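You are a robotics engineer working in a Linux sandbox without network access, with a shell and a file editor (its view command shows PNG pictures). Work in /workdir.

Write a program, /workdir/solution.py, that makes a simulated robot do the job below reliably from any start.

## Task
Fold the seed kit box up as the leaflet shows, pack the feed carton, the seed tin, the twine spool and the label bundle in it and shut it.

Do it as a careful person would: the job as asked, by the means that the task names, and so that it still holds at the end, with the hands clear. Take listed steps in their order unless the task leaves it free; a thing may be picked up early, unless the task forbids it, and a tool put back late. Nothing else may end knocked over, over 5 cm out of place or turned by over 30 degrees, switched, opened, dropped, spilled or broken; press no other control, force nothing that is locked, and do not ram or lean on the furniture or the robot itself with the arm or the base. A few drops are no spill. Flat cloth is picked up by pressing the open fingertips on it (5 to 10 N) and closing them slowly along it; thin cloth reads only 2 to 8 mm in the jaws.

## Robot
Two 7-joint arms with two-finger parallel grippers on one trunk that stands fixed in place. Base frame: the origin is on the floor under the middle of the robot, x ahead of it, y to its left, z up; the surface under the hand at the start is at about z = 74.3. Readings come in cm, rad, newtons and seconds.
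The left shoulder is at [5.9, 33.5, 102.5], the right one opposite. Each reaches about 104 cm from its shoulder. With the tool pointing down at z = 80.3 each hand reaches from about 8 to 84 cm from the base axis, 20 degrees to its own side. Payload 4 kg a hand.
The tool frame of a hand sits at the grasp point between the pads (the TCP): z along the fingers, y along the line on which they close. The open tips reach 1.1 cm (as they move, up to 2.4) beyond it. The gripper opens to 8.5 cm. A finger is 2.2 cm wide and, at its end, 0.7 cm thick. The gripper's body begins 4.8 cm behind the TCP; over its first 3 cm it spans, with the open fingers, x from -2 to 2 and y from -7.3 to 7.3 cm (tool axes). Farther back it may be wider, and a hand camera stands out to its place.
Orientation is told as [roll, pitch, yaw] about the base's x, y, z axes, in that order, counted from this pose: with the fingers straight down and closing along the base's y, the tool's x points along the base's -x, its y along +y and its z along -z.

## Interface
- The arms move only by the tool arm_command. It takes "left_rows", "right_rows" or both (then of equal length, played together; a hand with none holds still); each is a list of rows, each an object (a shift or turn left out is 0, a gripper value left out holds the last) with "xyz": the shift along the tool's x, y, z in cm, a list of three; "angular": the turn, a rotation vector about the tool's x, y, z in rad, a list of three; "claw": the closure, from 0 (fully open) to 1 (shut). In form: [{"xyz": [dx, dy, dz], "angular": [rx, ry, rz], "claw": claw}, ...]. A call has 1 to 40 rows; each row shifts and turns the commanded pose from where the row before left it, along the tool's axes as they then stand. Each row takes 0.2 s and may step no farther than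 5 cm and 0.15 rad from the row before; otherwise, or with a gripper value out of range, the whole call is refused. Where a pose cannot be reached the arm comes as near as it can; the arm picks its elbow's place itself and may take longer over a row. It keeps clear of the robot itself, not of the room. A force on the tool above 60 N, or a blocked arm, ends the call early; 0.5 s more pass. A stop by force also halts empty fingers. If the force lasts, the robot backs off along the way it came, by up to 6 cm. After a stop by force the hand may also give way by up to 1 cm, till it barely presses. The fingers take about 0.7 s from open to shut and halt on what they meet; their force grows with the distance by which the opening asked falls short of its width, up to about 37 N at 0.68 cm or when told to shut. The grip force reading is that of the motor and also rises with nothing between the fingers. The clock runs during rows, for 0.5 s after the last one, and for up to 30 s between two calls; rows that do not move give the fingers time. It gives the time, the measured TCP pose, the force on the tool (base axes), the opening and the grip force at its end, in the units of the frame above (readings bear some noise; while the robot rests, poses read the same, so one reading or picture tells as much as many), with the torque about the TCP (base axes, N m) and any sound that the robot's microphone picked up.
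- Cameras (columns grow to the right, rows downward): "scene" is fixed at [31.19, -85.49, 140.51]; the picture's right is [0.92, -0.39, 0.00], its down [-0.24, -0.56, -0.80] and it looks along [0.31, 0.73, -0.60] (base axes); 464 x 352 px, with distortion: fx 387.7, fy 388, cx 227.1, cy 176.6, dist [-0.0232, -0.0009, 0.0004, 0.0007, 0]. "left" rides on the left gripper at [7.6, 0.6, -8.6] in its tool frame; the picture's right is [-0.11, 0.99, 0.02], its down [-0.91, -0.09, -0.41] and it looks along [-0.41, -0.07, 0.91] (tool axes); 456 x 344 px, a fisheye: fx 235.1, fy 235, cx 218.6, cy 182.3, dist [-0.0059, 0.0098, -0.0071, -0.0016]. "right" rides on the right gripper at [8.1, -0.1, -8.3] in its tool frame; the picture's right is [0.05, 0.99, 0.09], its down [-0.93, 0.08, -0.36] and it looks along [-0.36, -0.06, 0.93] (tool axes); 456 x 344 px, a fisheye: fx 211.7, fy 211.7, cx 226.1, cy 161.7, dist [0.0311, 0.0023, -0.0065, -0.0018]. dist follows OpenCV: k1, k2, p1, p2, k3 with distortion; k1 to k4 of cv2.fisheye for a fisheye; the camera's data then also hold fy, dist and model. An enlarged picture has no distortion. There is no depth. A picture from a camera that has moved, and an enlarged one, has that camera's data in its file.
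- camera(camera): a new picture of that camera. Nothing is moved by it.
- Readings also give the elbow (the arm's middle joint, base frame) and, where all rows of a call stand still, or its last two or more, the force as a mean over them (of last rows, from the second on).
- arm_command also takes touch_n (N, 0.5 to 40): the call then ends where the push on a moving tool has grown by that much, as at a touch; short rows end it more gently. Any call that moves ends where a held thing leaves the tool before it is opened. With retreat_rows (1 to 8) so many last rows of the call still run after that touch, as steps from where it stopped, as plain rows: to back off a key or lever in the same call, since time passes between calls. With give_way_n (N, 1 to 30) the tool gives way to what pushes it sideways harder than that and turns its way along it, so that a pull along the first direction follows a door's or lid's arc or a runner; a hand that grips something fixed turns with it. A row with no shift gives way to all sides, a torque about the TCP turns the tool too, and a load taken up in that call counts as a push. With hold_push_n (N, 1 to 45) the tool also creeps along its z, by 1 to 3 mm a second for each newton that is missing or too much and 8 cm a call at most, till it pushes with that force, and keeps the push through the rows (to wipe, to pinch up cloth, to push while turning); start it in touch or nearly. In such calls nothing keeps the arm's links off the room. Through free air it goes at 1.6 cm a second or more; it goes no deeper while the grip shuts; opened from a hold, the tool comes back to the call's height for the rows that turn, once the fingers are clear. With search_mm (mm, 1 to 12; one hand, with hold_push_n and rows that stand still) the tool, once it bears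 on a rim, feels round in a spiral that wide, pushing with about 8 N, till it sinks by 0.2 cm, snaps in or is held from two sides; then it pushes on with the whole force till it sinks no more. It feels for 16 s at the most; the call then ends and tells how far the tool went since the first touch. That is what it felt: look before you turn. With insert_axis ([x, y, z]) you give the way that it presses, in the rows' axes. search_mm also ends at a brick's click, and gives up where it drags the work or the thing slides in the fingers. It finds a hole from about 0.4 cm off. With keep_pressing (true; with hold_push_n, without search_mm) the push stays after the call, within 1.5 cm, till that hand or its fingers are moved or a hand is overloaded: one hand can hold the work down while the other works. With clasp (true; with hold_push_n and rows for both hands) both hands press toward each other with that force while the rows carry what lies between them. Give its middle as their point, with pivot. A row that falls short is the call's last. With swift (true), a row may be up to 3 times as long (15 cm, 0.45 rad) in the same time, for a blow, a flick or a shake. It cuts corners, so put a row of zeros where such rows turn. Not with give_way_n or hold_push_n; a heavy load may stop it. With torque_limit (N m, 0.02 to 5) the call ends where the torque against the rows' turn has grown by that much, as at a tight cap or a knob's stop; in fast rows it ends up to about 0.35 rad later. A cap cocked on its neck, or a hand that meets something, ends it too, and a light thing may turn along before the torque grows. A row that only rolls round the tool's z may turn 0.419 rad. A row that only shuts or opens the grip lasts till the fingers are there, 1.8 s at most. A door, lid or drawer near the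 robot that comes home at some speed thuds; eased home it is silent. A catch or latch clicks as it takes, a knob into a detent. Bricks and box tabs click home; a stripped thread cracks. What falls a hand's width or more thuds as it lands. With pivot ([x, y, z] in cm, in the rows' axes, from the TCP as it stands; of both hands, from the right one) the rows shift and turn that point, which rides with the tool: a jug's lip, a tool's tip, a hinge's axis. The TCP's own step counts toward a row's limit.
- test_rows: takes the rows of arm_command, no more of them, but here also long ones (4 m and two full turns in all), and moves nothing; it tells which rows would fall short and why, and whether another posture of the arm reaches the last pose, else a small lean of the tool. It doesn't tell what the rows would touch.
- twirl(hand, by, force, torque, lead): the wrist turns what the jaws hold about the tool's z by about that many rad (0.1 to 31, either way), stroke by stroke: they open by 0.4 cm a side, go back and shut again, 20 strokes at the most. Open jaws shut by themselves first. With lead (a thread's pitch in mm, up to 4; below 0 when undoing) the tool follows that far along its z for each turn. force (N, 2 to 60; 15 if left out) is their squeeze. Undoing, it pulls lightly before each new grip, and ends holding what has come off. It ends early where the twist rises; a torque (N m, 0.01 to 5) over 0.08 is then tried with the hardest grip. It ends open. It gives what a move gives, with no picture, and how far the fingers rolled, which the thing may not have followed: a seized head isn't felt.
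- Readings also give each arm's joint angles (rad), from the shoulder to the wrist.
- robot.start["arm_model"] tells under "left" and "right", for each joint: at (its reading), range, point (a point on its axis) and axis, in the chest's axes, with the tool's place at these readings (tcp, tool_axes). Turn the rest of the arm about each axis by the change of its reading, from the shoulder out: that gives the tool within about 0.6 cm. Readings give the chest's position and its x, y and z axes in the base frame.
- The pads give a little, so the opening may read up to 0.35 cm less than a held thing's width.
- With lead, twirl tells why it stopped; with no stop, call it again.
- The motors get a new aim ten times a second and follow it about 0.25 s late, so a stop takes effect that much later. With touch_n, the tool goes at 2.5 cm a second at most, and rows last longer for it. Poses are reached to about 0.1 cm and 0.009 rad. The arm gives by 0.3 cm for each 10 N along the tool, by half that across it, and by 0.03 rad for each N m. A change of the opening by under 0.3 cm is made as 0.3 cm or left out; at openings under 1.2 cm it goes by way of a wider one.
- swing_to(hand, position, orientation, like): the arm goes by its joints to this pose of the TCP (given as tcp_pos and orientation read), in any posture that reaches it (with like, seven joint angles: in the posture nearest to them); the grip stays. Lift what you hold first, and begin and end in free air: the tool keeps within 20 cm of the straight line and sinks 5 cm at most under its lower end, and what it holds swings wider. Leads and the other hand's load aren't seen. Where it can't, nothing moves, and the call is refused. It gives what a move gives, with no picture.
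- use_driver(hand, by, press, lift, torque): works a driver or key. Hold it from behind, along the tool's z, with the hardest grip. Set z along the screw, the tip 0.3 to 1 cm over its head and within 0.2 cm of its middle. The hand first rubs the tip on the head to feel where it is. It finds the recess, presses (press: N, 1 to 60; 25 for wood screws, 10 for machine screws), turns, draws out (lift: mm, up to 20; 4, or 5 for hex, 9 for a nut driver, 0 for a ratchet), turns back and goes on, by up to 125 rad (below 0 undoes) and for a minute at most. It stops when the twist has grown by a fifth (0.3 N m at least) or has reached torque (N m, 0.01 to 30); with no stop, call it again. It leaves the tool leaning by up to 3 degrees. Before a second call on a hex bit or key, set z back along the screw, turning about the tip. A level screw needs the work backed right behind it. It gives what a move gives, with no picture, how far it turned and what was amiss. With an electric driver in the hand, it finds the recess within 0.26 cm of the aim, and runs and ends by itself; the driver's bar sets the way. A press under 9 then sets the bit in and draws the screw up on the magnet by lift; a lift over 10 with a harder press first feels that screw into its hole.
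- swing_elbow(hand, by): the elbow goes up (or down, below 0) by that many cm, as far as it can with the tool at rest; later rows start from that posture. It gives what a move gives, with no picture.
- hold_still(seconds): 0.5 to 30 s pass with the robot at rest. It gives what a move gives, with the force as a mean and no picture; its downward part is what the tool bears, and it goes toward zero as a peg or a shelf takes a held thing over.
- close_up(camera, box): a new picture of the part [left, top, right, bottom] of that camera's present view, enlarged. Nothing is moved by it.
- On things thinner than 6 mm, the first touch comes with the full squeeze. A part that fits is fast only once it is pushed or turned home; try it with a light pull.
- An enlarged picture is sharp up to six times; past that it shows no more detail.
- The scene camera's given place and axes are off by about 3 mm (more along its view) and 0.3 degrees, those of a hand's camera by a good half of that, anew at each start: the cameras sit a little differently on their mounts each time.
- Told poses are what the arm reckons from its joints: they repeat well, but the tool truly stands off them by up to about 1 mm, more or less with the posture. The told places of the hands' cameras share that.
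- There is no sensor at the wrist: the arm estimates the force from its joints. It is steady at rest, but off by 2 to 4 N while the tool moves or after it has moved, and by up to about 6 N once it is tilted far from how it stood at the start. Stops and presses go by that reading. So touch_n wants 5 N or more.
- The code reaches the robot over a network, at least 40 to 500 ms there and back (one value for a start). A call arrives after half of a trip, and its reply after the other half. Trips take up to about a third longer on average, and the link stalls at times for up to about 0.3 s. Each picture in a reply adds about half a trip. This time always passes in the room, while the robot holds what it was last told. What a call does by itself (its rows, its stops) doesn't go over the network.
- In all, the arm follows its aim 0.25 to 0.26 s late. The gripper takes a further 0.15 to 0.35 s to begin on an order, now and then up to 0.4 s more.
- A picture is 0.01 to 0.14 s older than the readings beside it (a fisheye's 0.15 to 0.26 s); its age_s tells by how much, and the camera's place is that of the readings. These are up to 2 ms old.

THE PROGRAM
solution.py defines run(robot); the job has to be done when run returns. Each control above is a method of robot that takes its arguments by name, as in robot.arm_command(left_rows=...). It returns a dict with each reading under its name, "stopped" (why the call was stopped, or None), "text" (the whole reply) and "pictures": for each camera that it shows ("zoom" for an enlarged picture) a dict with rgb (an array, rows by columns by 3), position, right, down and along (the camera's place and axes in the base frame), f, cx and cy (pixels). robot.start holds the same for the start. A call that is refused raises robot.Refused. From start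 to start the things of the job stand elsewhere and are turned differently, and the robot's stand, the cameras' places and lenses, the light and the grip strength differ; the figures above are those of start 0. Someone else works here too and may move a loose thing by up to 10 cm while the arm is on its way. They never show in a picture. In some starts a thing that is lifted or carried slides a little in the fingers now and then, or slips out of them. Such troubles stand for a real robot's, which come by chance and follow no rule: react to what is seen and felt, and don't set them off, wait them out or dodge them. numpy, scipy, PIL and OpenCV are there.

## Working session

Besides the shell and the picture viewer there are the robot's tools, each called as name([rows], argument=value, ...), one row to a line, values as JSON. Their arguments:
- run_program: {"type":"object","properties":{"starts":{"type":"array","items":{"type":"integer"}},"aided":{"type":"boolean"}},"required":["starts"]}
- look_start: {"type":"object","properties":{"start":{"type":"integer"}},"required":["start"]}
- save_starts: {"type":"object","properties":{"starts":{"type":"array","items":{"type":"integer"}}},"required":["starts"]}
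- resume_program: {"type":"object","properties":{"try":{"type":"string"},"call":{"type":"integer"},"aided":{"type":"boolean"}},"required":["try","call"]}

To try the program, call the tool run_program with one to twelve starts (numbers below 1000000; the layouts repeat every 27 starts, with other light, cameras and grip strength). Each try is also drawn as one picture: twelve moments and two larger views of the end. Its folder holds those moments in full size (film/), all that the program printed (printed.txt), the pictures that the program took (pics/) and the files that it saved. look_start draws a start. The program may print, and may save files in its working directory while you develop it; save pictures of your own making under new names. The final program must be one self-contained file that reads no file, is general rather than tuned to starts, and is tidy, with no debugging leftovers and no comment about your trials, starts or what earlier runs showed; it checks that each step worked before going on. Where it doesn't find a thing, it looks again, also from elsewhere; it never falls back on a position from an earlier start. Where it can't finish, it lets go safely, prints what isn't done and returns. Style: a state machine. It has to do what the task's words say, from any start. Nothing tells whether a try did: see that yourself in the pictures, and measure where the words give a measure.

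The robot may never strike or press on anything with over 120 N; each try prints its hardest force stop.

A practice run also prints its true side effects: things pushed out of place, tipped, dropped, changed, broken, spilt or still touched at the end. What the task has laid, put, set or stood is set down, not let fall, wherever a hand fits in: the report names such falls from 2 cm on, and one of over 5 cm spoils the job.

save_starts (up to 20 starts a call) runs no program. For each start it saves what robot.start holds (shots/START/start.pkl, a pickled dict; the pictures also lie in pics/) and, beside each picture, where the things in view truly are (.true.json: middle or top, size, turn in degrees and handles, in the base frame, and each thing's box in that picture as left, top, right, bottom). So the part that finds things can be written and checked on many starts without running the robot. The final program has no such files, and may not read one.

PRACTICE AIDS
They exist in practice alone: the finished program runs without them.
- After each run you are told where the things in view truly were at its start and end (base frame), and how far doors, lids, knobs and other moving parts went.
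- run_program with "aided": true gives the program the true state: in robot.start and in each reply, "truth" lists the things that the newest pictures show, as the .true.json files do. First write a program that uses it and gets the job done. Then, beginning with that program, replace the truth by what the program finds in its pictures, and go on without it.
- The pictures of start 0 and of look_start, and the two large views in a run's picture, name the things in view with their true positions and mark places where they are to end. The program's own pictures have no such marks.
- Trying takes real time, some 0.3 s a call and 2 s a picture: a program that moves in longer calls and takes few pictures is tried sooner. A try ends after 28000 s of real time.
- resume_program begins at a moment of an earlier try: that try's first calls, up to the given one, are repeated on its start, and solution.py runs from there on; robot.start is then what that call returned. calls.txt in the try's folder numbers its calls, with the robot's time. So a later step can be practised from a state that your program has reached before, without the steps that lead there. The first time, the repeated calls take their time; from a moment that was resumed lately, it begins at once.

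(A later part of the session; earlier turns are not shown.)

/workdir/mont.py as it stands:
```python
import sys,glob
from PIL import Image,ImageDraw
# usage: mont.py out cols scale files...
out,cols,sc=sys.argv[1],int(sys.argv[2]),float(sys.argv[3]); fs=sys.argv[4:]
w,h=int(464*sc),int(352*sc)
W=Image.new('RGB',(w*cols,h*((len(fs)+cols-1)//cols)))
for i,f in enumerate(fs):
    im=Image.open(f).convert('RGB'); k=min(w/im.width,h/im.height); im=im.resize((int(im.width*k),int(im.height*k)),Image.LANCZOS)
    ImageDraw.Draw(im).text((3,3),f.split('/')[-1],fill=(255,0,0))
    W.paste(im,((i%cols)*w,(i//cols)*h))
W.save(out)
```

```bash
cd /workdir && F=""; for s in 115 127 110 121 5003 77777; do F="$F $(ls runs/062_start$s/pics/*.png | tail -5 | head -3 | tr '\n' ' ')"; done; python3 mont.py v/m.png 6 0.72 $F; ls runs/062_start127/pics/*.png | tail -62 | xargs -n1 basename | tr '\n' ' '; echo; cat src/f_*.py | sed -n 1,400p
```

```text
040_right.png 059_left.png 060_right.png 083_left.png 084_right.png 112_left.png 113_right.png 140_left.png 141_right.png 167_left.png 168_right.png 196_left.png 197_right.png 205_left.png 206_right.png 224_left.png 225_right.png 254_left.png 255_right.png 276_left.png 277_right.png 282_right.png 284_right.png 294_right.png 297_left.png 298_right.png 303_left.png 305_left.png 321_left.png 322_right.png 327_left.png 331_left.png 333_left.png 343_left.png 347_left.png 348_right.png 353_left.png 355_left.png 369_left.png 370_right.png 375_left.png 378_left.png 380_left.png 395_left.png 396_right.png 401_left.png 403_left.png 418_left.png 419_right.png 424_left.png 426_left.png 436_left.png 440_left.png 441_right.png 446_right.png 448_right.png 460_right.png 463_left.png 464_right.png 480_right.png 482_left.png 483_right.png 
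# ---------------------------------------------------------------------------- the job

SIDE_PANELS = {(name, side) for name in ("side", "front ear", "back ear") for side in (FAR, NEAR)}
LID_PANELS = {"back", "lid", "flap", ("wing", FAR), ("wing", NEAR)}
ONE_PLY, ASKEW, THREE_PLY = (0.15, 0.7), (0.15, 1.2), (0.7, 1.3)      # openings of jaws that hold card
OVER_THINGS, OVER_RIM, OVER_LID = 3, 6.9, 19
LID_REST = 37                         # the back wall's angle under the weight of the open lid


class Job:
    """What is known of the table, and the moves that the states share."""

    def __init__(self, robot):
        self.robot, self.arms = robot, Arms(robot)
        self.mounts, self.tones = dict.fromkeys(HANDS, np.zeros(6)), dict.fromkeys(HANDS)
        self.box = self.edge = self.table = self.bare = None
        self.views, self.items, self.packed = [], {}, set()
        self.handled = set()          # panels that have been bent, whether or not their fold is finished
        self.loaded = None            # the hand that holds one of the things

    def go(self, front=None, back=None, **options):
        """Moves the hands at the box's front and back through poses in the box frame."""
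        paths = zip(HANDS[::self.box.mirror], (front, back))
        return self.arms.move({hand: [self.box.place(pose) for pose in path] for hand, path in paths if path},
                              **options)

    def hand(self, role):
        return HANDS[::self.box.mirror][role == "back"]

    def view(self, hand):
        picture = self.robot.camera(camera=hand)["pictures"][hand]
        return View(hand, picture, self.arms.measured(hand), self.mounts[hand], self.tones[hand])

    def overview(self, stands):
        """Pictures of both cameras from high above the table."""
        views = []
        for x, y in stands:
            self.arms.move({hand: [Pose((x, y * side, 106), upright(0), WIDE)] for hand, side in SIDES.items()},
                           rest=2)
            views += [self.view(hand) for hand in HANDS]
        return views

    def look(self):
        """Finds the box anew from above."""
        for hand in filter(self.arms.flipped, HANDS):
            self.arms.reset(hand)
        self.go([Pose((10, 0, 22), tool(180), WIDE), Pose((9, 0, 22), tool(90))],
                [Pose((-22, 0, 24), tool(180), WIDE), Pose(None, tool(270))], rest=2)
        self.views = [self.view(hand) for hand in HANDS]
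        self.go([Pose(None, tool(180))], [Pose(None, tool(180))])
        self.arms.raise_elbows()
        folds = self.box.folds
        skip = {name for name in SIDE_PANELS if ("side", name[1]) in self.handled and "front" not in folds}
        if "back" in self.handled:
            skip |= LID_PANELS
        if "front" in self.handled and "front" not in folds:
            skip |= {"front", "top", "inner"}
        box, agreement = fit_box(self.views, self.box, skip)
        if agreement < 0.6:
            rough = search_box(self.views, self.box, self.box.heading + np.arange(-40, 41, 4), 14)
            box, agreement = max((box, agreement), fit_box(self.views, rough, skip), key=lambda fit: fit[1])
        if agreement < 0.35:
            raise Setback("the box does not look as it should")
        self.box = box

    def gauge(self, name, angles):
        """Which of these angles of a crease suits the last look best; 0 if card and edges show it flat."""
        if name not in self.handled:
            return 0
        flat, bent = self.box.folded({name: 0}), [self.box.folded({name: angle}) for angle in angles]
        matches = [match_outline(view, flat, set(PANELS) - {name}, 0.6) for view in self.views]
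        edges_seen = sum(2 * len(match[0]) - match[3] for match in matches) >= 0
        return likeliest(self.views, bent + [flat] if edges_seen else bent).folds[name]

    def confirm(self, changes, along_with=()):
        """Looks whether these creases have taken their folds, and notes them if so."""
        before = {name: angle for name, angle in self.box.folds.items() if name not in changes}
        self.box = self.box.folded({**changes, **dict(along_with)})
        try:
            self.look()
            if not all(self.gauge(name, [angle]) for name, angle in changes.items()):
                raise Setback("the fold has not held")
        except Setback:
            self.box.folds = before
            raise

    def pinch(self, role, thickness=ONE_PLY):
        self.go(**{role: [Pose(gap=0)]}, rest=5)
        self.check_grip(role, thickness)

    def check_grip(self, role, thickness=ONE_PLY):
        for seconds in (2, 6, 15):
            if self.arms.measured(self.hand(role)).gap > thickness[1]:
                self.arms.wait(seconds)
        if not thickness[0] < self.arms.measured(self.hand(role)).gap < thickness[1]:
            raise Setback("the fingers do not hold the card")

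    def crease(self, role, poses, seconds):
        """Bends a pinched panel well past its place and holds it there, since card springs back."""
        self.go(**{role: poses}, step=1)
        self.arms.wait(seconds)
        self.check_grip(role)

    def release(self, role, pose, gap=3):
        self.go(**{role: [Pose(gap=gap)]}, rest=3)
        self.go(**{role: [pose.backed(8)]})

    def carry(self, role, pose, box):
        """Slides the box to a new place by the wall that is pinched."""
        self.box = box
        self.go(**{role: [pose]}, step=0.8, turn=2.5)

    def at_edge(self):
        """The place where the blank's near side juts out over the table's edge."""
        y = 3 * self.box.mirror
        edge = np.polyval(self.edge, y)
        return self.box.moved(min(edge + np.interp(edge, (28, 33), (8.5, 7.5)), 49.5), y,
                              90 * self.box.mirror - np.degrees(np.arctan(self.edge[0])))

    def at_work(self, margin=0.7, nearest=49):
        """The place straight before the robot where the base lies wholly on the table."""
        y = 3 * self.box.mirror
        edge = np.polyval(self.edge, (y - BASE_U, y + BASE_U)).max()
        return self.box.moved(max(nearest, edge + BASE_V + margin), y, 90 * self.box.mirror)

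    def let_go(self):
        """Sets down what is held, opens the fingers and draws both hands clear."""
        arms = self.arms
        if self.loaded:
            tip = arms.aims[self.loaded].tip
            with suppress(Setback):
                arms.move({self.loaded: [Pose(np.array([*tip[:2], self.table.z + 0.3]))]}, step=0.5, touch=6)
            self.loaded = None
        for hand in sorted(HANDS, key=lambda hand: -arms.aims[hand].tip[2]):
            pose = arms.measured(hand)
            clear = pose.opened(None).backed(8)
            for goal in (Pose(gap=pose.gap + 2.5 if pose.gap > 0.1 else 0), clear,
                         clear.shifted(max(0, 97 - clear.tip[2]) * Z)):
                with suppress(Setback):
                    arms.move({hand: [goal]}, step=1.5, rest=3)
        for hand in HANDS:
            with suppress(Setback, self.robot.Refused):
                arms.reset(hand)

    def find_items(self, views, names, maybe_on_edge=False):
        """Notes where these things are and where the table is free of tall ones."""
        self.items.update({name: find_item(name, views, self.box, None, maybe_on_edge) for name in names})
        self.table = table_grid(self.box.origin[2], 0.4)
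        gaps = [self.lane([self.box]), *self.gaps_to_items().values()]
        self.bare = bare_table(views, self.table) | (np.min(gaps, axis=0) < 1.5)

    def search_items(self, names):
        """Looks all over the table for these things, if need be also from other places."""
        rounds, views = (((65, 28), (44, 26)), ((62, 46), (40, 46)), ((60, 14), (42, 14))), []
        for stands in rounds:
            views += self.overview(stands)
            self.find_items(views, names, stands == rounds[-1])
            names = [name for name in names if self.items[name] is None]
            if not names:
                return
        raise Setback(f"the {names[0]} is nowhere to be seen")

    def lane(self, boxes):
        """For each cell of the table, how far it is from the card of any of these boxes."""
        slabs = self.box.slabs().values()
        return self.table.distance(self.table.fill(box.to_base(slab) for box in boxes for slab in slabs))

    def inland(self):
        """For each cell of the table, how far it is from the near edge."""
        return self.table.points[..., 0] - np.polyval(self.edge, self.table.points[..., 1])

    def gaps_to_items(self):
        return {name: np.linalg.norm(self.table.points - seen.foot, axis=2) - KINDS[name].radius
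                for name, seen in self.items.items() if seen}

    def clearance(self, name):
        """For each cell of the table, how far it is from anything but this thing and flat card."""
        upstanding = self.table.fill(self.box.to_base(slab) for slab in self.box.slabs().values()
                                     if slab[..., 2].max() > 1)
        others = [gaps for other, gaps in self.gaps_to_items().items() if other != name]
        return np.min([self.table.distance(~self.bare | upstanding), *others], axis=0)

    def free_spot(self, name, lane):
        """The nearest place for a thing that is well clear of everything and within reach."""
        foot, cells = self.items[name].foot, self.table.points
        stretch = np.linalg.norm((cells - self.arms.shoulders[HANDS[int(foot[1] < 0)]])[..., :2], axis=2)
        room = np.min([lane - 3.5, self.clearance(name) - 4, self.inland() - 4, 70 - stretch, stretch - 22], axis=0)
        merit = 12 * np.minimum(room, KINDS[name].radius) - np.linalg.norm(cells - foot, axis=2)
        return cells.reshape(-1, 3)[merit.argmax()]

    def in_box(self, point):
        return "front" in self.box.folds and (np.abs(self.box.from_base(point)[:2]) < (BASE_U, BASE_V)).all()

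    def stowed(self, name):
        """Whether a thing lies flat in its place, clear of where the wings and the flap come down."""
        seen, kind = self.items[name], KINDS[name]
        middle = self.box.from_base(seen.foot)[:2]
        across = np.abs(spin(Z, seen.across) @ U @ self.box.axes)[:2]
        extent = seen.width / 2 if kind.is_round else (seen.width * across + seen.length * across[::-1]) / 2
        inside = (middle + extent < (6.7, 9)).all() and (middle - extent > (-7.6, -9)).all()
        return inside and not seen.on_edge and np.linalg.norm(middle - kind.place) < 1.1

    def way_in(self, point):
        """The way of a thing from this place to above the box's rim: low and round the lid, where there is room."""
        if self.in_box(point):
            return [point + OVER_RIM * Z]
        u, v, _ = self.box.from_base(point)
        side = NEAR if v > 0 and u > -30 else FAR
        corners = [(max(u, -34), 18 * side), (0, 18 * side)] if u < 0 else [(min(u, 16), np.clip(v, -18, 18))]
        way = [self.box.to_base((*corner, OVER_THINGS)) for corner in [(u, v), *corners]]
        room = self.table.read(self.table.distance(~self.bare & (self.inland() > 2)),
                               np.linspace(way[:-1], way[1:], 20))
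        if room.min() < min(7, room[0, 0] - 1):
            return [point + OVER_LID * Z, self.box.origin + OVER_LID * Z]
        return [*way, way[-1] + (OVER_RIM - OVER_THINGS) * Z]

    def hover(self, name, hand=None):
        """Brings a hand over the thing and looks at it closely; gives that hand."""
        for _ in range(4):
            if self.items[name] is None:
                self.search_items([name])
            foot = self.items[name].foot
            if hand is None or foot[1] * SIDES[hand] < -12:
                hand = HANDS[int(foot[1] < 0)]
            other = HANDS[hand == "left"]
            above = Pose(foot + (-6, 0, 12), upright(0), WIDE)
            self.arms.move({hand: [above.shifted(10 * Z), above],
                            other: [Pose((44, 32 * SIDES[other], self.table.z + 24), upright(0))]}, rest=2)
            seen = self.items[name] = find_item(name, [self.view(hand)], self.box, foot)
            if seen and np.linalg.norm(seen.foot - foot) < 2:
                return hand
            self.rise(hand)
        raise Setback(f"the {name} is not where it was seen")

    def rise(self, hand):
        """Takes a hand straight up, above everything on the table."""
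        pose = self.arms.aims[hand].opened(None)
        high = pose.shifted((self.table.z + 22 - pose.tip[2]) * Z)
        self.arms.move({hand: [high, Pose(None, upright(0))]})

    def pick(self, name):
        """Takes a thing gently by its sides; gives the hand."""
        hand = self.hover(name)
        seen = self.items[name]
        gap, across = min(seen.width + (1 if self.in_box(seen.foot) else 2), WIDE), seen.across
        if KINDS[name].is_round and not seen.on_edge:
            room, fingers = self.clearance(name), np.outer((-1, 1), (gap / 2 + 0.5, gap / 2 + 2)).ravel()
            across = max(sorted(range(0, 180, 15), key=lambda way: abs(way - 90)), key=lambda way: min(
                4, *self.table.read(room, seen.foot + np.outer(fingers, spin(Z, way) @ U))))
        arm = bearing(seen.foot - self.arms.shoulders[hand])
        axes = upright(arm + wrap(2 * (across + 90 - arm)) / 2)
        grasp = self.arms.within_reach(hand, Pose(seen.foot + (2 if seen.on_edge else 0.5) * Z, axes, gap))
        grasp = grasp.shifted((gap / 2 * abs(grasp.axes[2, 1]) - shortening(seen.width)) * Z)
        self.arms.move({hand: [grasp.shifted(10 * Z), grasp.backed(6)]}, rest=2)
        now = find_item(name, [self.view(hand)], self.box, seen.foot, False)
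        if now and not seen.on_edge and np.linalg.norm(now.foot - seen.foot) > 1.6:
            self.items[name] = now
            raise Setback(f"the {name} has been moved")
        floor = 2 * HALF * self.in_box(seen.foot)
        if not self.arms.move({hand: [grasp.shifted(floor * Z)]}, step=0.5, touch=8):
            # The thing may be lying on another one.
            floor = self.arms.aims[hand].tip[2] - grasp.tip[2] + 0.4
            if floor > 2.9:
                raise Setback(f"a finger came down on something by the {name}")
            self.arms.move({hand: [grasp.shifted(floor * Z)]})
        self.items[name] = seen._replace(foot=seen.foot + floor * Z)
        for squeeze in (0.6, 0.95):
            self.arms.move({hand: [Pose(gap=seen.width - squeeze)]}, rest=6)
            if self.arms.grips(hand):
                return hand
        raise Setback(f"the fingers have missed the {name}")

    def transfer(self, name, goal, jaws=None):
        """Sets a thing down on the goal, if asked with the jaws along a bearing; gives the hand."""
        hand = self.loaded = self.pick(name)
        grasp, width, seen = self.arms.aims[hand], self.arms.measured(hand).gap, self.items[name]
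        if seen.on_edge:
            goal, jaws = self.free_spot(name, self.lane([self.box])), None
        turn = 0 if jaws is None else wrap(2 * (jaws - bearing(grasp.axes[:, 1]))) / 2
        twist = wrap(bearing(grasp.axes[:, 0]) - bearing(goal - self.arms.shoulders[hand])) + turn
        if abs(twist) > 120:
            turn -= 180 * np.sign(twist)
        halfway, down = (grasp.turned(Z, share * turn, seen.foot).shifted(goal - seen.foot) for share in (0.5, 1))
        way = [seen.foot + OVER_THINGS * Z, goal + OVER_THINGS * Z]
        if self.in_box(seen.foot) or self.in_box(goal):
            way = self.way_in(seen.foot) + self.way_in(goal)[::-1]
        path = [grasp.backed(2.5), *(grasp.shifted(point - seen.foot) for point in way[:-1]),
                halfway.shifted((way[-2] + way[-1]) / 2 - goal),
                down.shifted(way[-1] - goal), down.shifted(2.8 * Z)]
        if seen.on_edge:
            axis = down.axes[:, 0] * np.sign(down.axes[:, 1] @ (self.arms.shoulders[hand] - goal))
            down = down.turned(axis, 35, goal).shifted(0.5 * Z)
        try:
            self.arms.move({hand: path}, step=2, loaded=hand)
            self.arms.move({hand: [down.shifted(-0.1 * Z)]}, step=0.4, touch=6, loaded=hand)
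        except Slip:
            self.loaded = None
            raise
        finally:
            self.items[name] = seen._replace(foot=np.array([*self.arms.measured(hand).tip[:2], self.table.z]))
        self.arms.move({hand: [Pose(gap=width + (3 if seen.on_edge else 0.9))]}, rest=4)
        self.loaded = None
        self.arms.move({hand: [down.backed(7)]}, step=1.5)
        self.rise(hand)
        if seen.on_edge:
            raise Setback(f"the {name} stood on edge and had to be laid flat first")
        return hand
```

View /workdir/v/m.png

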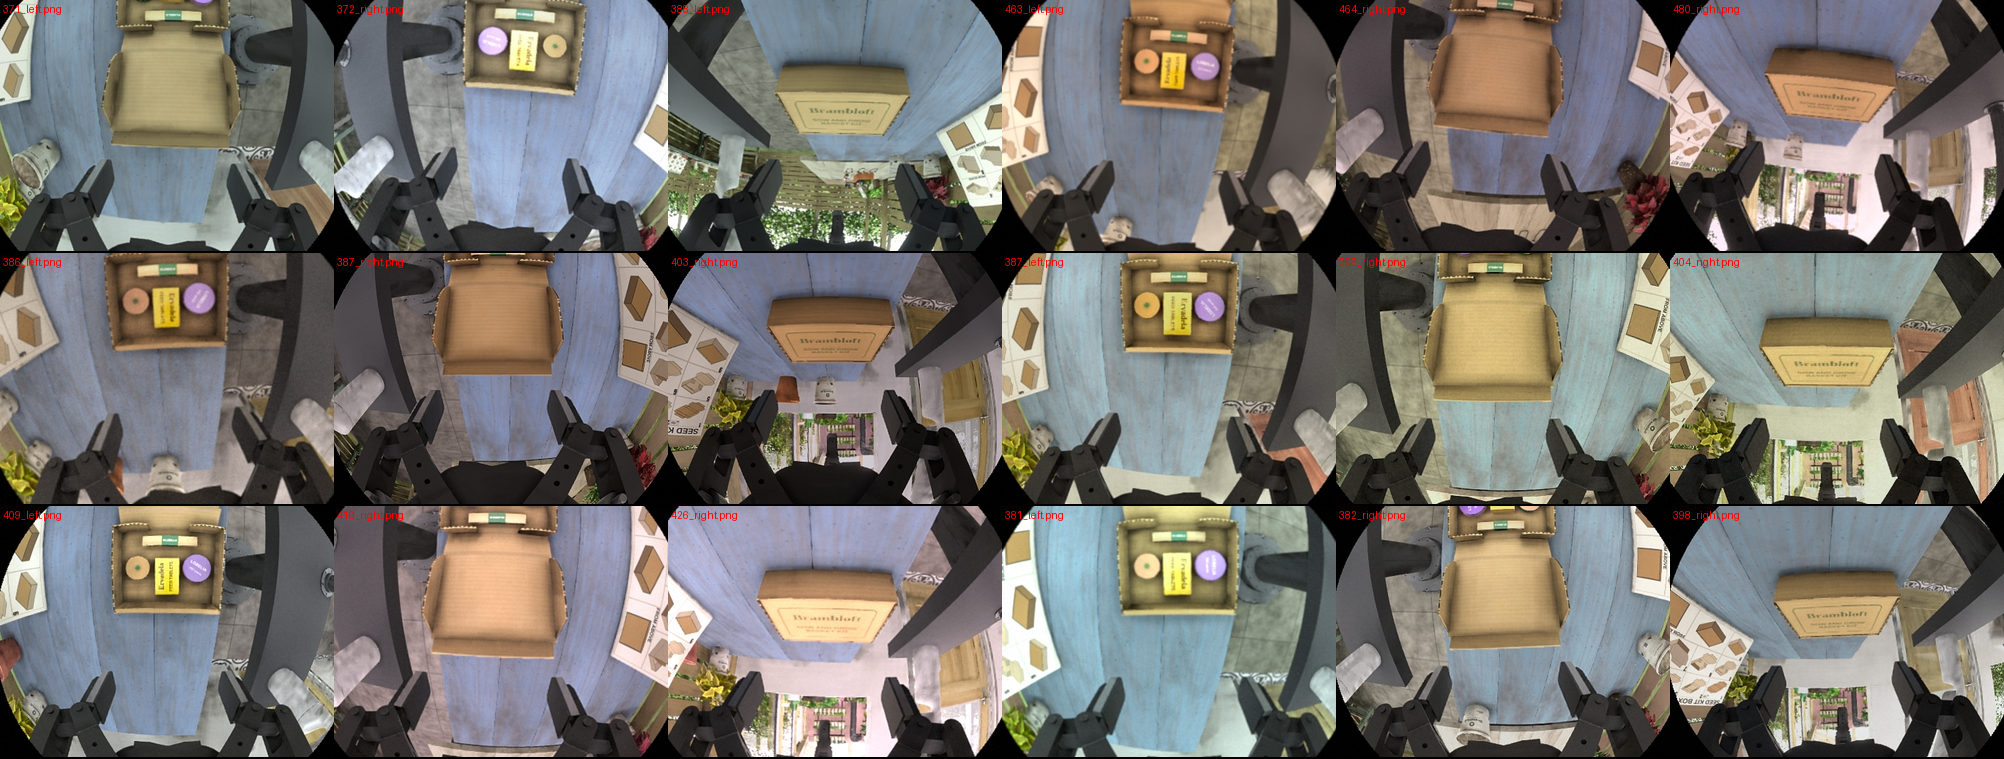

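```bash
cd /workdir && P=runs/062_start127/pics; python3 mont.py v/m.png 4 1.0 $P/353_left.png $P/355_left.png $P/375_left.png $P/378_left.png $P/380_left.png $P/401_left.png $P/403_left.png $P/424_left.png $P/426_left.png $P/303_left.png $P/305_left.png $P/327_left.png; sed -n 318,400p runs/062_start127/calls.txt | cut -c1-220; grep -n "def grips" -A14 src/*.py; ls src; cat src/d_*.py | head -150
```

```text
318 825.2 s camera
319 825.4 s camera
320 828.5 s arm_command
321 829.5 s swing_elbow
322 830.4 s swing_elbow
323 834.6 s arm_command
324 834.7 s camera
325 836.4 s arm_command
326 838.9 s arm_command
327 839.1 s camera
328 841.2 s arm_command
329 841.4 s camera
330 844.8 s arm_command
331 845.6 s arm_command
332 848.3 s arm_command
333 851.2 s arm_command
334 852.6 s arm_command
335 855.1 s arm_command
336 856.5 s arm_command
337 858.8 s arm_command
338 861.2 s arm_command
339 864.3 s arm_command
340 868.6 s swing_to
341 870.0 s swing_to
342 874.6 s arm_command
343 874.8 s camera
344 875.0 s camera
345 878.3 s arm_command
346 879.3 s swing_elbow
347 880.2 s swing_elbow
348 884.9 s arm_command
349 885.0 s camera
350 887.2 s arm_command
351 887.3 s camera
352 890.8 s arm_command
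353 891.7 s arm_command
354 898.5 s arm_command
355 901.4 s arm_command
356 902.9 s arm_command
357 905.4 s arm_command
358 906.8 s arm_command
359 909.3 s arm_command
360 911.8 s arm_command
361 914.9 s arm_command
362 919.2 s swing_to
363 920.6 s swing_to
364 925.0 s arm_command
365 925.2 s camera
366 925.4 s camera
367 928.6 s arm_command
368 929.6 s swing_elbow
369 930.5 s swing_elbow
370 935.1 s arm_command
371 935.3 s camera
372 937.4 s arm_command
373 937.6 s camera
374 941.0 s arm_command
375 941.9 s arm_command
376 945.1 s arm_command
377 952.5 s arm_command
378 954.4 s arm_command
379 956.5 s arm_command
380 958.0 s arm_command
381 959.8 s arm_command
382 962.1 s arm_command
383 962.2 s camera
384 964.0 s arm_command
385 968.7 s arm_command
386 968.8 s camera
387 969.0 s camera
388 972.5 s arm_command
389 973.5 s swing_elbow
390 974.4 s swing_elbow
391 977.7 s arm_command
392 977.9 s camera
393 981.6 s arm_command
394 981.8 s camera
395 984.9 s arm_command
396 991.8 s arm_command
397 994.2 s arm_command
398 1002.9 s arm_command
399 1004.5 s arm_command
400 1006.8 s arm_command
src/d_arms.py:129:    def grips(self, hand):
src/d_arms.py-130-        return self.reply[hand + "_grasp_force"] > 6
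src/d_arms.py-131-
src/d_arms.py-132-    def flipped(self, hand):
src/d_arms.py-133-        """Whether a wrist has gone over backward."""
src/d_arms.py-134-        return self.reply[hand + "_joint angles"][5] < 0
src/d_arms.py-135-
src/d_arms.py-136-    def reset(self, hand, splay=0):
src/d_arms.py-137-        """Swings an arm into its usual posture high above the table, the elbow this far outward."""
src/d_arms.py-138-        x, y, z = self.aims[hand].tip
src/d_arms.py-139-        if z < 93:
src/d_arms.py-140-            self.move({hand: [Pose((x, y, 98))]})
src/d_arms.py-141-        self.reply = self.robot.swing_to(hand=hand, position=[40, 26 * SIDES[hand], 104], orientation=[0, 0, np.pi],
src/d_arms.py-142-                                         like=np.radians([11 - splay, 11, -splay, 97, 0, 69, -10]).tolist())
src/d_arms.py-143-        self.aims = {hand: self.measured(hand) for hand in HANDS}
a_model.py
b_vision.py
c_items.py
d_arms.py
e_poses.py
f_job.py
g_states.py
# ---------------------------------------------------------------------------- moving

TIP, WIDE = 2.4, 8.5                  # how far the shut fingers reach beyond the TCP; full opening
FOREHAND, REACH = 33.4, 72.0          # from the fingertips to the wrist; from there to the shoulder
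DOWN = np.diag([-1.0, 1.0, -1.0])
SIDES = {"left": 1, "right": -1}


class Pose(namedtuple("Pose", "tip axes gap", defaults=(None, None, None))):
    """Where the shut fingertips would be, the tool's axes and the opening; None leaves one as it is."""

    def opened(self, gap):
        return self._replace(gap=gap)

    def shifted(self, by):
        return self._replace(tip=np.add(self.tip, by))

    def backed(self, by):
        return self.shifted(-by * self.axes[:, 2])

    def turned(self, axis, angle, pivot):
        turn = spin(axis, angle)
        return Pose(pivot + turn @ np.subtract(self.tip, pivot), turn @ self.axes, self.gap)


def tool(yaw, lean_u=0, lean_v=0):
    """Fingers down, the camera toward +v at yaw 0, the wrist leaning toward +u and toward +v."""
    return spin(U, -lean_v) @ spin(V, lean_u) @ spin(Z, yaw - 90) @ DOWN


def upright(camera):
    """Fingers down in the base frame, with the camera at this bearing from them."""
    return spin(Z, camera + 180) @ DOWN


def corner_drop(axes):
    """How far the lowest corner of the shut fingertips lies below their middle."""
    return 1.05 * abs(axes[2, 0]) + 0.4 * abs(axes[2, 1])


def shortening(gap):
    """How far the fingertips draw back as they open."""
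    return 5.69 - np.sqrt(5.715 ** 2 - (gap / 2 - 0.49) ** 2)


def row_between(old, new):
    row = {"xyz": ((new.backed(TIP).tip - old.backed(TIP).tip) @ old.axes).tolist(),
           "angular": Rotation.from_matrix(old.axes.T @ new.axes).as_rotvec().tolist()}
    return row if new.gap is None else {**row, "claw": float(np.clip(1 - new.gap / WIDE, 0, 1))}


class Arms:
    """Takes the hands through poses in the base frame."""

    def __init__(self, robot):
        self.robot, self.reply, self.clicks = robot, robot.start, 0
        chest = np.array(robot.start["chest position"])
        self.shoulders = {hand: chest + (5.9, 33.5 * side, 0) for hand, side in SIDES.items()}
        self.aims = {hand: self.measured(hand) for hand in HANDS}

    def measured(self, hand):
        axes = Rotation.from_euler("xyz", self.reply[hand + "_orientation"]).as_matrix() @ DOWN
        return Pose(self.reply[hand + "_tcp_pos"] + TIP * axes[:, 2], axes, self.reply[hand + "_grip_width"])

    def within_reach(self, hand, pose):
        """The pose, leant toward the shoulder as far as the arm's length calls for."""
        axis = np.cross(Z, self.shoulders[hand] - pose.tip)
        for lean in range(40):
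            leant = pose.turned(axis / np.linalg.norm(axis), lean, pose.tip)
            if np.linalg.norm(leant.backed(FOREHAND).tip - self.shoulders[hand]) < REACH:
                break
        return leant

    def plan(self, paths, step, turn):
        """Cuts the hands' paths side by side into steps of at most this shift and turn."""
        steps = {hand: [self.aims[hand]] for hand in paths}
        for leg in range(max(map(len, paths.values()))):
            legs, count = {}, 1
            for hand, path in paths.items():
                start, goal = steps[hand][-1], path[leg] if leg < len(path) else Pose()
                goal = self.within_reach(hand, Pose(start.tip if goal.tip is None else np.asarray(goal.tip),
                                                    start.axes if goal.axes is None else goal.axes, goal.gap))
                shift = goal.tip - start.tip
                twist = Rotation.from_matrix(start.axes.T @ goal.axes).as_rotvec(degrees=True)
                legs[hand] = start, shift, twist, goal.gap
                count = max(count, np.linalg.norm(shift) / step, np.linalg.norm(twist) / turn)
            for hand, (start, shift, twist, gap) in legs.items():
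                for share in np.linspace(0, 1, int(np.ceil(count)) + 1)[1:]:
                    change = Rotation.from_rotvec(share * twist, degrees=True).as_matrix()
                    steps[hand].append(Pose(start.tip + share * shift, start.axes @ change, gap))
        return steps

    def move(self, paths, step=3.0, turn=7.5, rest=0, touch=None, loaded=None):
        """Runs the paths and rests some rows; gives False where the touch asked for ended them."""
        steps = {hand: poses + [poses[-1].opened(None)] * rest
                 for hand, poses in self.plan(paths, step, turn).items()}
        options = {"touch_n": touch} if touch else {}
        for first in range(0, max(map(len, steps.values())) - 1, 40):
            rows = {hand + "_rows": list(map(row_between, poses[first:], poses[first + 1:first + 41]))
                    for hand, poses in steps.items()}
            self.reply = self.robot.arm_command(**rows, **options)
            text, stopped = self.reply["text"], self.reply["stopped"]
            self.clicks += sum(line.count("click") for line in text.splitlines() if line.startswith("heard"))
            short = "out of reach" in text or "short by" in text
            if not short and not stopped:
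                continue
            before, self.aims = self.aims, {hand: self.measured(hand) for hand in HANDS}
            if short:
                raise Setback("an arm fell short")
            if "left the tool" not in stopped:
                if touch:
                    return False
                raise Setback(stopped)
            if loaded:
                self.wait(1)
                if not self.grips(loaded):
                    raise Slip("the thing has slipped out of the fingers")
            # What has merely lost touch with a pad for a moment is no reason to stop.
            row = first + int(re.search(r"\d+|$", stopped).group() or 1)
            remainder = {hand: steps[hand][row:] if hand in steps else [before[hand].opened(None)]
                         for hand in HANDS}
            return self.move(remainder, step, turn, 0, touch, loaded)
        self.aims = {**self.aims, **{hand: poses[-1].opened(None) for hand, poses in steps.items()}}
        return True

    def wait(self, seconds):
        self.reply = self.robot.hold_still(seconds=seconds)

    def grips(self, hand):
        return self.reply[hand + "_grasp_force"] > 6

    def flipped(self, hand):
        """Whether a wrist has gone over backward."""
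        return self.reply[hand + "_joint angles"][5] < 0

    def reset(self, hand, splay=0):
        """Swings an arm into its usual posture high above the table, the elbow this far outward."""
        x, y, z = self.aims[hand].tip
        if z < 93:
            self.move({hand: [Pose((x, y, 98))]})
        self.reply = self.robot.swing_to(hand=hand, position=[40, 26 * SIDES[hand], 104], orientation=[0, 0, np.pi],
                                         like=np.radians([11 - splay, 11, -splay, 97, 0, 69, -10]).tolist())
        self.aims = {hand: self.measured(hand) for hand in HANDS}

    def splay_elbows(self):
        """Keeps the arms off the mast and off each other in the moves that follow."""
        for hand in HANDS:
            self.reset(hand, 40)

    def raise_elbows(self):
```

View /workdir/v/m.png

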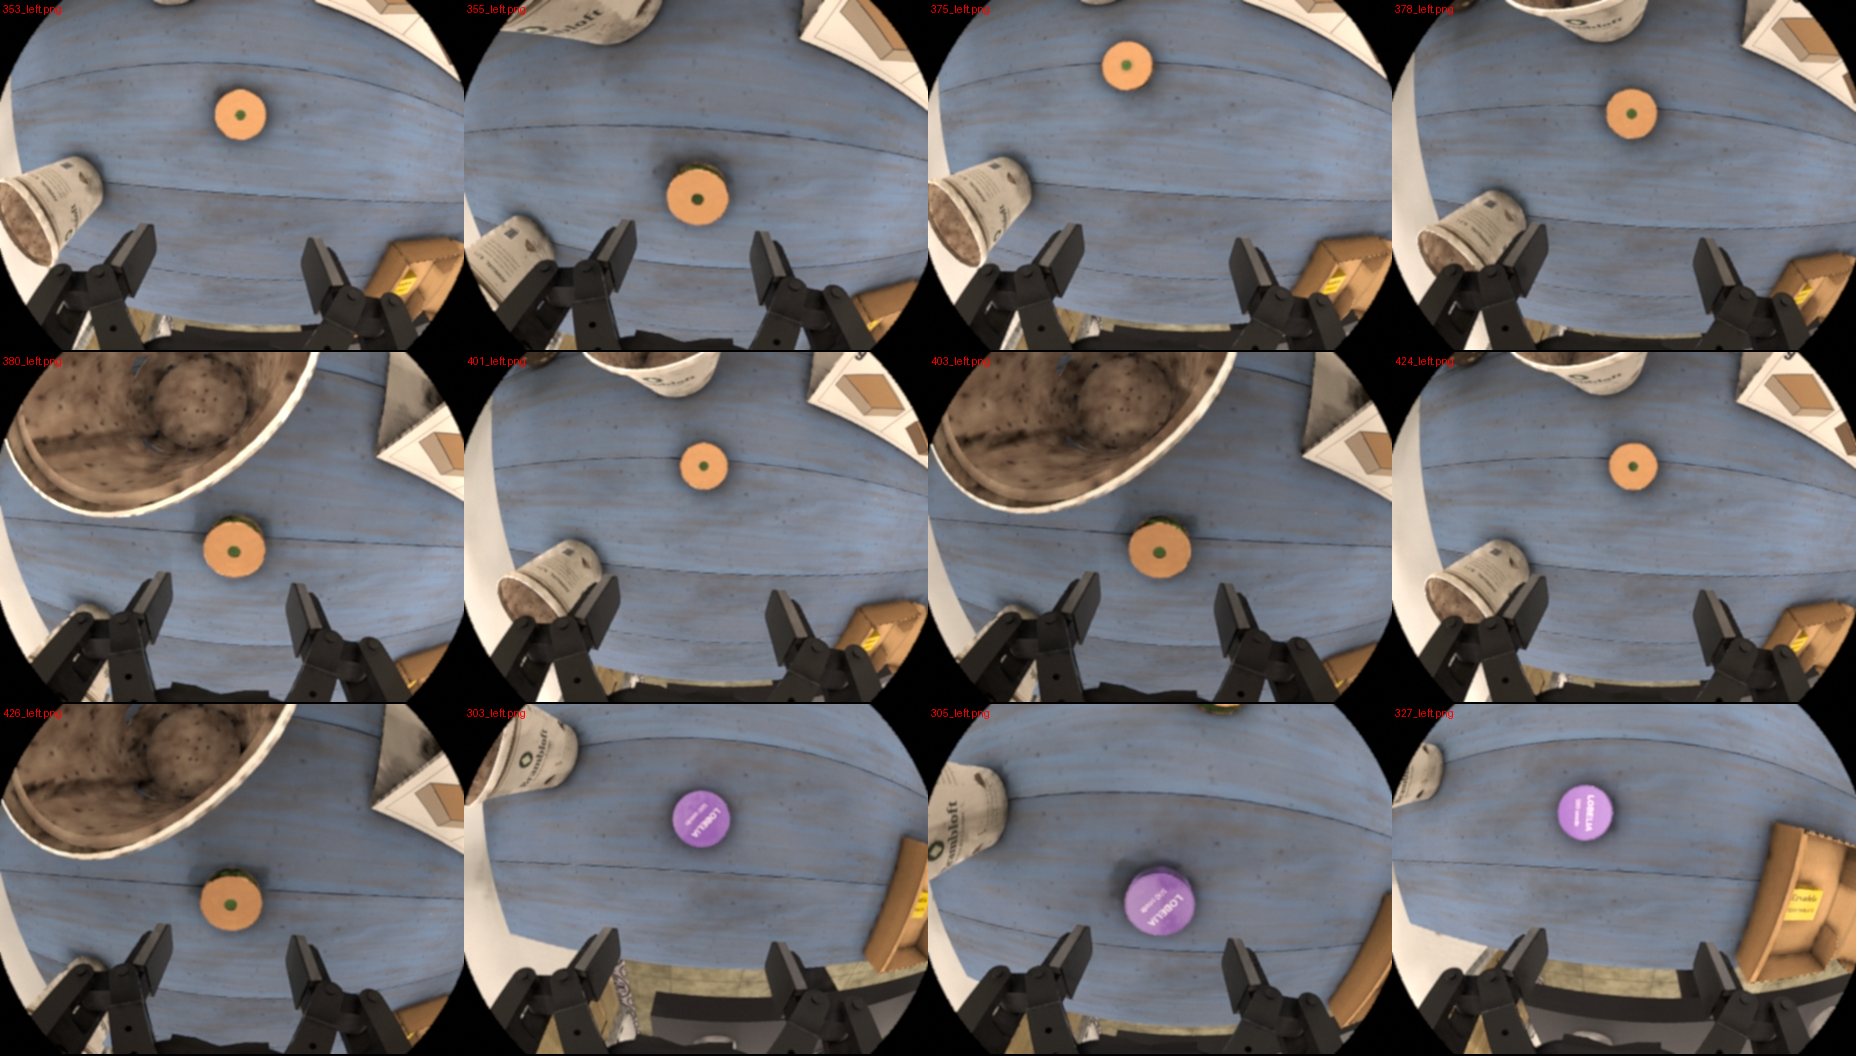

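```bash
cd /workdir && for r in 061_start20 061_start26 062_start5003; do echo $r; ls runs/$r/pics/*.png | xargs -n1 basename | sed 's/.png//' | tr '\n' ' '; echo; done; cat src/c_items.py; cat hook.py; cat build.py; cat sub.py
```

```text
061_start20
000_left 000_right 000_scene 001_left 002_right 008_left 009_right 011_left 012_right 019_left 020_right 023_left 024_right 042_left 044_right 067_left 068_right 099_left 100_right 127_left 128_right 154_left 155_right 184_left 185_right 194_left 195_right 213_left 214_right 243_left 244_right 265_left 266_right 271_right 273_right 285_right 288_left 289_right 294_left 297_left 306_left 309_left 310_right 316_left 318_left 332_left 333_right 338_left 341_left 343_left 353_left 356_left 357_right 362_right 364_right 375_right 378_left 379_right 395_right 397_left 398_right 
061_start26
000_left 000_right 000_scene 001_left 002_right 008_left 009_right 011_left 012_right 018_left 019_right 022_right 024_right 036_right 039_right 052_left 053_right 071_left 072_right 094_left 095_right 122_left 124_right 150_left 151_right 176_left 177_right 205_left 206_right 215_left 216_right 234_left 235_right 264_left 265_right 285_left 286_right 291_left 294_left 304_left 308_left 309_right 314_right 316_right 327_right 330_left 331_right 336_left 338_left 348_left 351_left 352_right 357_right 359_right 373_left 374_right 379_right 382_left 383_right 385_left 386_right 388_right 390_right 401_right 404_left 405_right 421_right 423_left 424_right 
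062_start5003
000_left 000_right 000_scene 001_left 002_right 008_left 009_right 011_left 012_right 018_left 019_right 022_right 024_right 037_left 039_left 051_left 054_left 071_left 072_right 078_left 082_left 084_left 096_left 097_right 113_left 114_right 136_left 137_right 163_left 164_right 190_left 191_right 216_left 217_right 245_left 246_right 254_left 255_right 273_left 274_right 302_left 303_right 324_left 325_right 330_right 332_right 342_right 345_left 346_right 351_left 353_left 363_left 366_left 367_right 372_left 374_left 384_left 387_left 388_right 393_right 395_right 406_right 409_left 410_right 426_right 428_left 429_right 
# ---------------------------------------------------------------------------- the things to pack

# A thing's usual size, the room it needs round its middle, its place in the box and the jaws' line there.
Kind = namedtuple("Kind", "size is_round radius place jaws")
KINDS = {
    "feed carton": Kind((7.5, 4.7, 2.0), False, 4.7, (1.7, -0.35), V),
    "seed tin": Kind((5.4, 5.4, 1.9), True, 2.9, (0.0, 5.55), U),
    "twine spool": Kind((4.65, 4.65, 2.05), True, 2.5, (0.0, -5.85), U),
    "label bundle": Kind((10.1, 1.85, 1.7), False, 5.5, (-5.4, 0.0), U),
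}
# Against card only the green part of these things stands out: its share of their length and width.
GREEN_PARTS = {"twine spool": (0.22, 0.22), "label bundle": (0.38, 1)}
Sighting = namedtuple("Sighting", "misfit foot across length width on_edge")


def tones_on(view, grid):
    return [cv2.GaussianBlur(tone, (0, 0), max(0.1 / grid.cell, 0.6)) for tone in view.sample(grid.points)]


def like_table(warm, green, light):
    return (np.abs(warm) < 0.33) & (np.abs(green) < 0.1) & (np.abs(light + 0.1) < 0.45)


def patches(mask, grid):
    """The solid parts of a mask that are neither specks nor larger than any of the things."""
    disc = cv2.getStructuringElement(cv2.MORPH_ELLIPSE, (int(0.5 / grid.cell) | 1,) * 2)
    mask = cv2.morphologyEx(np.uint8(ndimage.binary_closing(mask, iterations=2)), cv2.MORPH_OPEN, disc)
    labels = ndimage.label(ndimage.binary_fill_holes(mask))[0]
    return (labels == label for label, count in enumerate(np.bincount(labels.ravel()))
            if label and 0.3 < count * grid.cell ** 2 < 70)


def sightings(name, view, box, near, on_edge):
    """Each patch of a thing's colour at the level of its top, and how ill it suits."""
    kind = KINDS[name]
    length, width, height = np.take(kind.size, (0, 2, 1) if on_edge else (0, 1, 2))
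    level = box.origin[2] + height
    grid = table_grid(level, 0.2) if near is None else Grid((*near[:2], level), (16, 16), 0.08)
    warm, green, light = tones_on(view, grid)
    on_card = grid.distance(view.silhouette(box, grid)) < 0.5
    leafy = (green > 0.09) & ((warm < 0.7) | (name == "twine spool"))
    pale = (warm > 0.65) & (light > -0.45) & ~on_card
    mask = {"feed carton": pale | (warm > 0.6) & (green > 0.06) & on_card,
            "seed tin": green < -0.14,
            "twine spool": pale & (green < 0.2) | leafy & (on_card | on_edge),
            "label bundle": leafy | (warm > 0.45) & ~on_card}[name]
    ground = np.where(on_card, np.abs(green) < 0.1, like_table(warm, green, light))
    for patch in patches(mask, grid):
        points = grid.points[patch]
        spreads, ways = np.linalg.eigh(np.cov(points[:, :2].T))
        size = np.sqrt(spreads[::-1] * (16 if kind.is_round and not on_edge else 12))
        in_card = on_card[patch].mean() > 0.8
        partial = in_card and name in GREEN_PARTS and not on_edge
        size /= GREEN_PARTS[name] if partial else 1
        misfit = np.hypot(np.log(size[0] / length), (size[1] - width) / 5)
        if misfit < 0.6:
            away = grid.distance(patch)
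            clutter = 1 - ground[(away > 0.6) & (away < 1.8)].mean()
            misfit = 0.7 * misfit + 0.3 * clutter if in_card else misfit + clutter
            misfit += name == "label bundle" and leafy[patch].mean() < 0.1
            misfit += name == "feed carton" and np.nanmean(green[patch]) < -0.02
            yield Sighting(misfit, points.mean(axis=0) - height * Z, bearing(ways[:, 0]),
                           *((length, width + 0.2) if partial else size), on_edge)


def find_item(name, views, box, near=None, maybe_on_edge=True):
    """The best sighting of a thing in these views, anywhere or near a point; None if there is none."""
    for on_edge in (False, True)[:1 + maybe_on_edge]:
        found = [seen for view in views for seen in sightings(name, view, box, near, on_edge) if seen.misfit < 0.45]
        if found:
            return min(found, key=lambda seen: seen.misfit)
    return None


def bare_table(views, grid):
    """The cells that some view shows to be bare table."""
    bare = np.any([like_table(*tones_on(view, grid)) for view in views], axis=0)
    return ndimage.binary_closing(ndimage.binary_opening(bare, iterations=2), iterations=3)



# ======== practice hook
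import pickle, base64, traceback, inspect as _insp
np.set_printoptions(precision=2,suppress=True,linewidth=200)
AB={'left side':'Ls','right side':'Rs','left front ear':'Lfe','right front ear':'Rfe','left back ear':'Lbe','right back ear':'Rbe','front wall':'F','wall top':'T','inner wall':'I','back wall':'B','lid':'Lid','lid flap':'Flap','left lid wing':'Lw','right lid wing':'Rw'}
STATES=[f.__name__ for f in ACTIONS.values()];_run=run;_fit=fit_box;Q=[0]
def fit_box(*a,**k):
    r=_fit(*a,**k);Q[0]=r[1];return r
class Spy:
    def __init__(s,robot):
        s.r=robot;s.Refused=robot.Refused;s.start=robot.start;s.n=N0;s.T={};s.ang={};s.detail=open('detail.txt','w');s.note(robot.start);s.job=None
    def note(s,r):
        for t in r.get('truth',[]):
            s.T[t['name']]=t
            if 'now' in t: s.ang[AB[t['name'][13:]]]=t['now']
    def angles(s): return ' '.join(f'{k}{s.ang[k]:.0f}' for k in AB.values() if abs(s.ang.get(k,0))>.6)
    def err(s):
        t=s.T.get('seed kit box');b=s.job.box
        if not t or b is None: return ''
        return f"err {b.from_base(np.array(t['centre']))[:2]} {wrap(4*(t['yaw']-b.heading))/4:.1f} t{t['tilt']}"
    def __getattr__(s,k):
        def call(**kw):
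            s.n+=1;r=getattr(s.r,k)(**kw);s.note(r)
            extra=[l[:230] for l in r['text'].split('\n') if not l.startswith(('time_s','left_','right_','chest','left joints','right joints','stops so far')) and k=='arm_command' and 'as much as was asked' not in l]
            fr=[f for f in _insp.stack(0) if f.function in STATES]
            where=f'{fr[0].function}:{fr[0].lineno}' if fr else ''
            if extra and extra!=['heard: click, click']: print('  TEXT',s.n,where,*extra)
            b=s.job.box
            if b is not None and 'left_tcp_pos' in r:
                o=[]
                for h in HANDS:
                    R=Rotation.from_euler('xyz',r[h+'_orientation']).as_matrix()@DOWN
                    o.append(f"{h[0]} {b.from_base(r[h+'_tcp_pos']+TIP*R[:,2]).round(1)} F{(r[h+'_contact_force']@b.axes).round().astype(int)} w{r[h+'_grip_width']} g{r[h+'_grasp_force']:.0f}")
                print(s.n,k[:4],where,*o,s.err(),s.angles(),'STOP' if r.get('stopped') else '','|',*[np.degrees(r[h+'_joint angles']).round().astype(int) for h in HANDS],file=s.detail,flush=True)
            return r
        return call
def install(robot):
    spy=Spy(robot);saved=[];states={}
    init=Job.__init__
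    def __init__(j,r):
        init(j,r);spy.job=j
        if STATE:
            d=pickle.loads(base64.b64decode(STATE));j.mounts,j.tones,j.edge,j.arms.clicks=d['mounts'],d['tones'],d['edge'],d['clicks']
            j.box=Box(*d['box']);j.handled=d['handled'];j.packed=d['packed'];j.items={k:v and (Sighting(*v) if len(v)>4 else Sighting(v[0],np.array([*v[1][:2],j.box.origin[2]]),v[2],5,v[3],False)) for k,v in d['items'].items()};j.table=table_grid(j.box.origin[2],.4)
            j.bare=np.unpackbits(d['bare'])[:j.table.points[...,0].size].reshape(j.table.points.shape[:2])>0
    Job.__init__=__init__
    view=Job.view
    def v(j,hand,*a):
        w=view(j,hand,*a);b=j.box
        saved.append((spy.n,hand,w.picture,tuple(w.pose),dict(spy.T),j.mounts[hand],j.tones[hand],b and (b.origin.copy(),b.heading,dict(b.folds))));return w
    Job.view=v
    mv=Arms.move;drops=list(DROPS)
    def m(a,paths,step=3.0,*r,**k):
        h=k.get('loaded')
        if h and step==2 and drops and spy.job.box.folds:
            f=drops.pop(0)
            if f<0:
                j=spy.job;g=a.aims[h];w=a.measured(h).gap
                p=np.array([60,25*SIDES[h],j.table.z+w/2+.1]) if f==-1 else j.box.to_base((1,-6,6.3))
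                up=Pose(p,upright(0));on=up.turned(V,-82,p)
                mv(a,{h:[g.shifted(12*Z),up.shifted(10*Z),on.shifted(8*Z),on]},2,5);mv(a,{h:[Pose(gap=w+1.5)]},rest=5)
                mv(a,{h:[on.shifted(9*Z),up.shifted(10*Z)]});print('EDGE at',spy.n);raise Slip('test edge')
            if f:
                P=a.plan(paths,step,7.5)[h][1:];n=int(f*len(P));w=a.measured(h).gap
                mv(a,{h:P[:n-1]+[P[n-1].opened(w+.6),P[n].opened(w+.6),P[min(n+1,len(P)-1)].opened(w-.6)]},2.1,7.6)
                a.wait(2);print('DROP at',spy.n,spy.job.box.from_base(a.aims[h].tip).round(1));raise Slip('test drop')
        return mv(a,paths,step,*r,**k)
    Arms.move=m
    def wrapstate(name,f):
        def g(j,*a):
            if j.bare is not None:
                states[spy.n]=dict(name=name,handled=set(j.handled),packed=set(j.packed),mounts=j.mounts,tones=j.tones,edge=j.edge,clicks=j.arms.clicks,box=(j.box.origin.copy(),j.box.heading,dict(j.box.folds)),items={k:v and tuple(v) for k,v in j.items.items()},bare=np.packbits(j.bare))
            n=spy.n
            if name==UNTIL: raise KeyboardInterrupt
            try: return f(j,*a)
            except Setback: print(f"{n}-{spy.n} {name}",spy.err(),f"q{Q[0]:.2f}",spy.angles()); raise
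            finally: print(f"== {n}-{spy.n} {name}",spy.err(),f"q{Q[0]:.2f}",spy.angles(),file=spy.detail)
        return g
    for k,f in list(ACTIONS.items()): ACTIONS[k]=wrapstate(f.__name__,f)
    if FIRST!='survey': ACTIONS[State.SURVEY]=lambda j: list(ACTIONS)[STATES.index(FIRST)]
    def finish():
        pickle.dump(saved,open('views.pkl','wb'));pickle.dump(states,open('states.pkl','wb'))
        j=spy.job
        if j.box: print('box',j.box.origin,j.box.heading,'edge',j.edge,*[f"{n[:6]} {j.box.from_base(np.array(spy.T[n]['centre'])).round(1)}" for n in KINDS if n in spy.T])
    return spy,finish
def run(robot):
    spy,finish=install(robot)
    try: _run(spy)
    except KeyboardInterrupt: pass
    except Exception: print(traceback.format_exc()[-900:])
    finish()
# usage: build.py [final] | [until=STATE] [RUN CALL]
import sys,glob,pickle,base64
src=''.join(open(f).read() for f in sorted(glob.glob('src/*.py')))
a=[x for x in sys.argv[1:] if '=' not in x];kw=dict(x.split('=') for x in sys.argv[1:] if '=' in x)
if a!=['final']:
    st,first,n0='','survey',0
    if a:
        d=pickle.load(open(f'runs/{a[0]}/states.pkl','rb'))[int(a[1])];st=base64.b64encode(pickle.dumps(d)).decode();first=d['name'];n0=int(a[1])
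    src+=f"\nSTATE={st!r};FIRST={kw.get('first',first)!r};N0={n0};UNTIL={kw.get('until')!r};DROPS=[{kw.get('drops','')}]\n"+open('hook.py').read()
open('solution.py','w').write(src);compile(src,'s','exec')
def sub(f,a,b,n=1):
    f='src/'+[x for x in __import__('os').listdir('src') if x[0]==f and x.endswith('.py')][0] if len(f)==1 else f
    s=open(f).read(); assert s.count(a)>=1,(f,a); assert n==0 or s.count(a)==1,('many',a); open(f,'w').write(s.replace(a,b))
```

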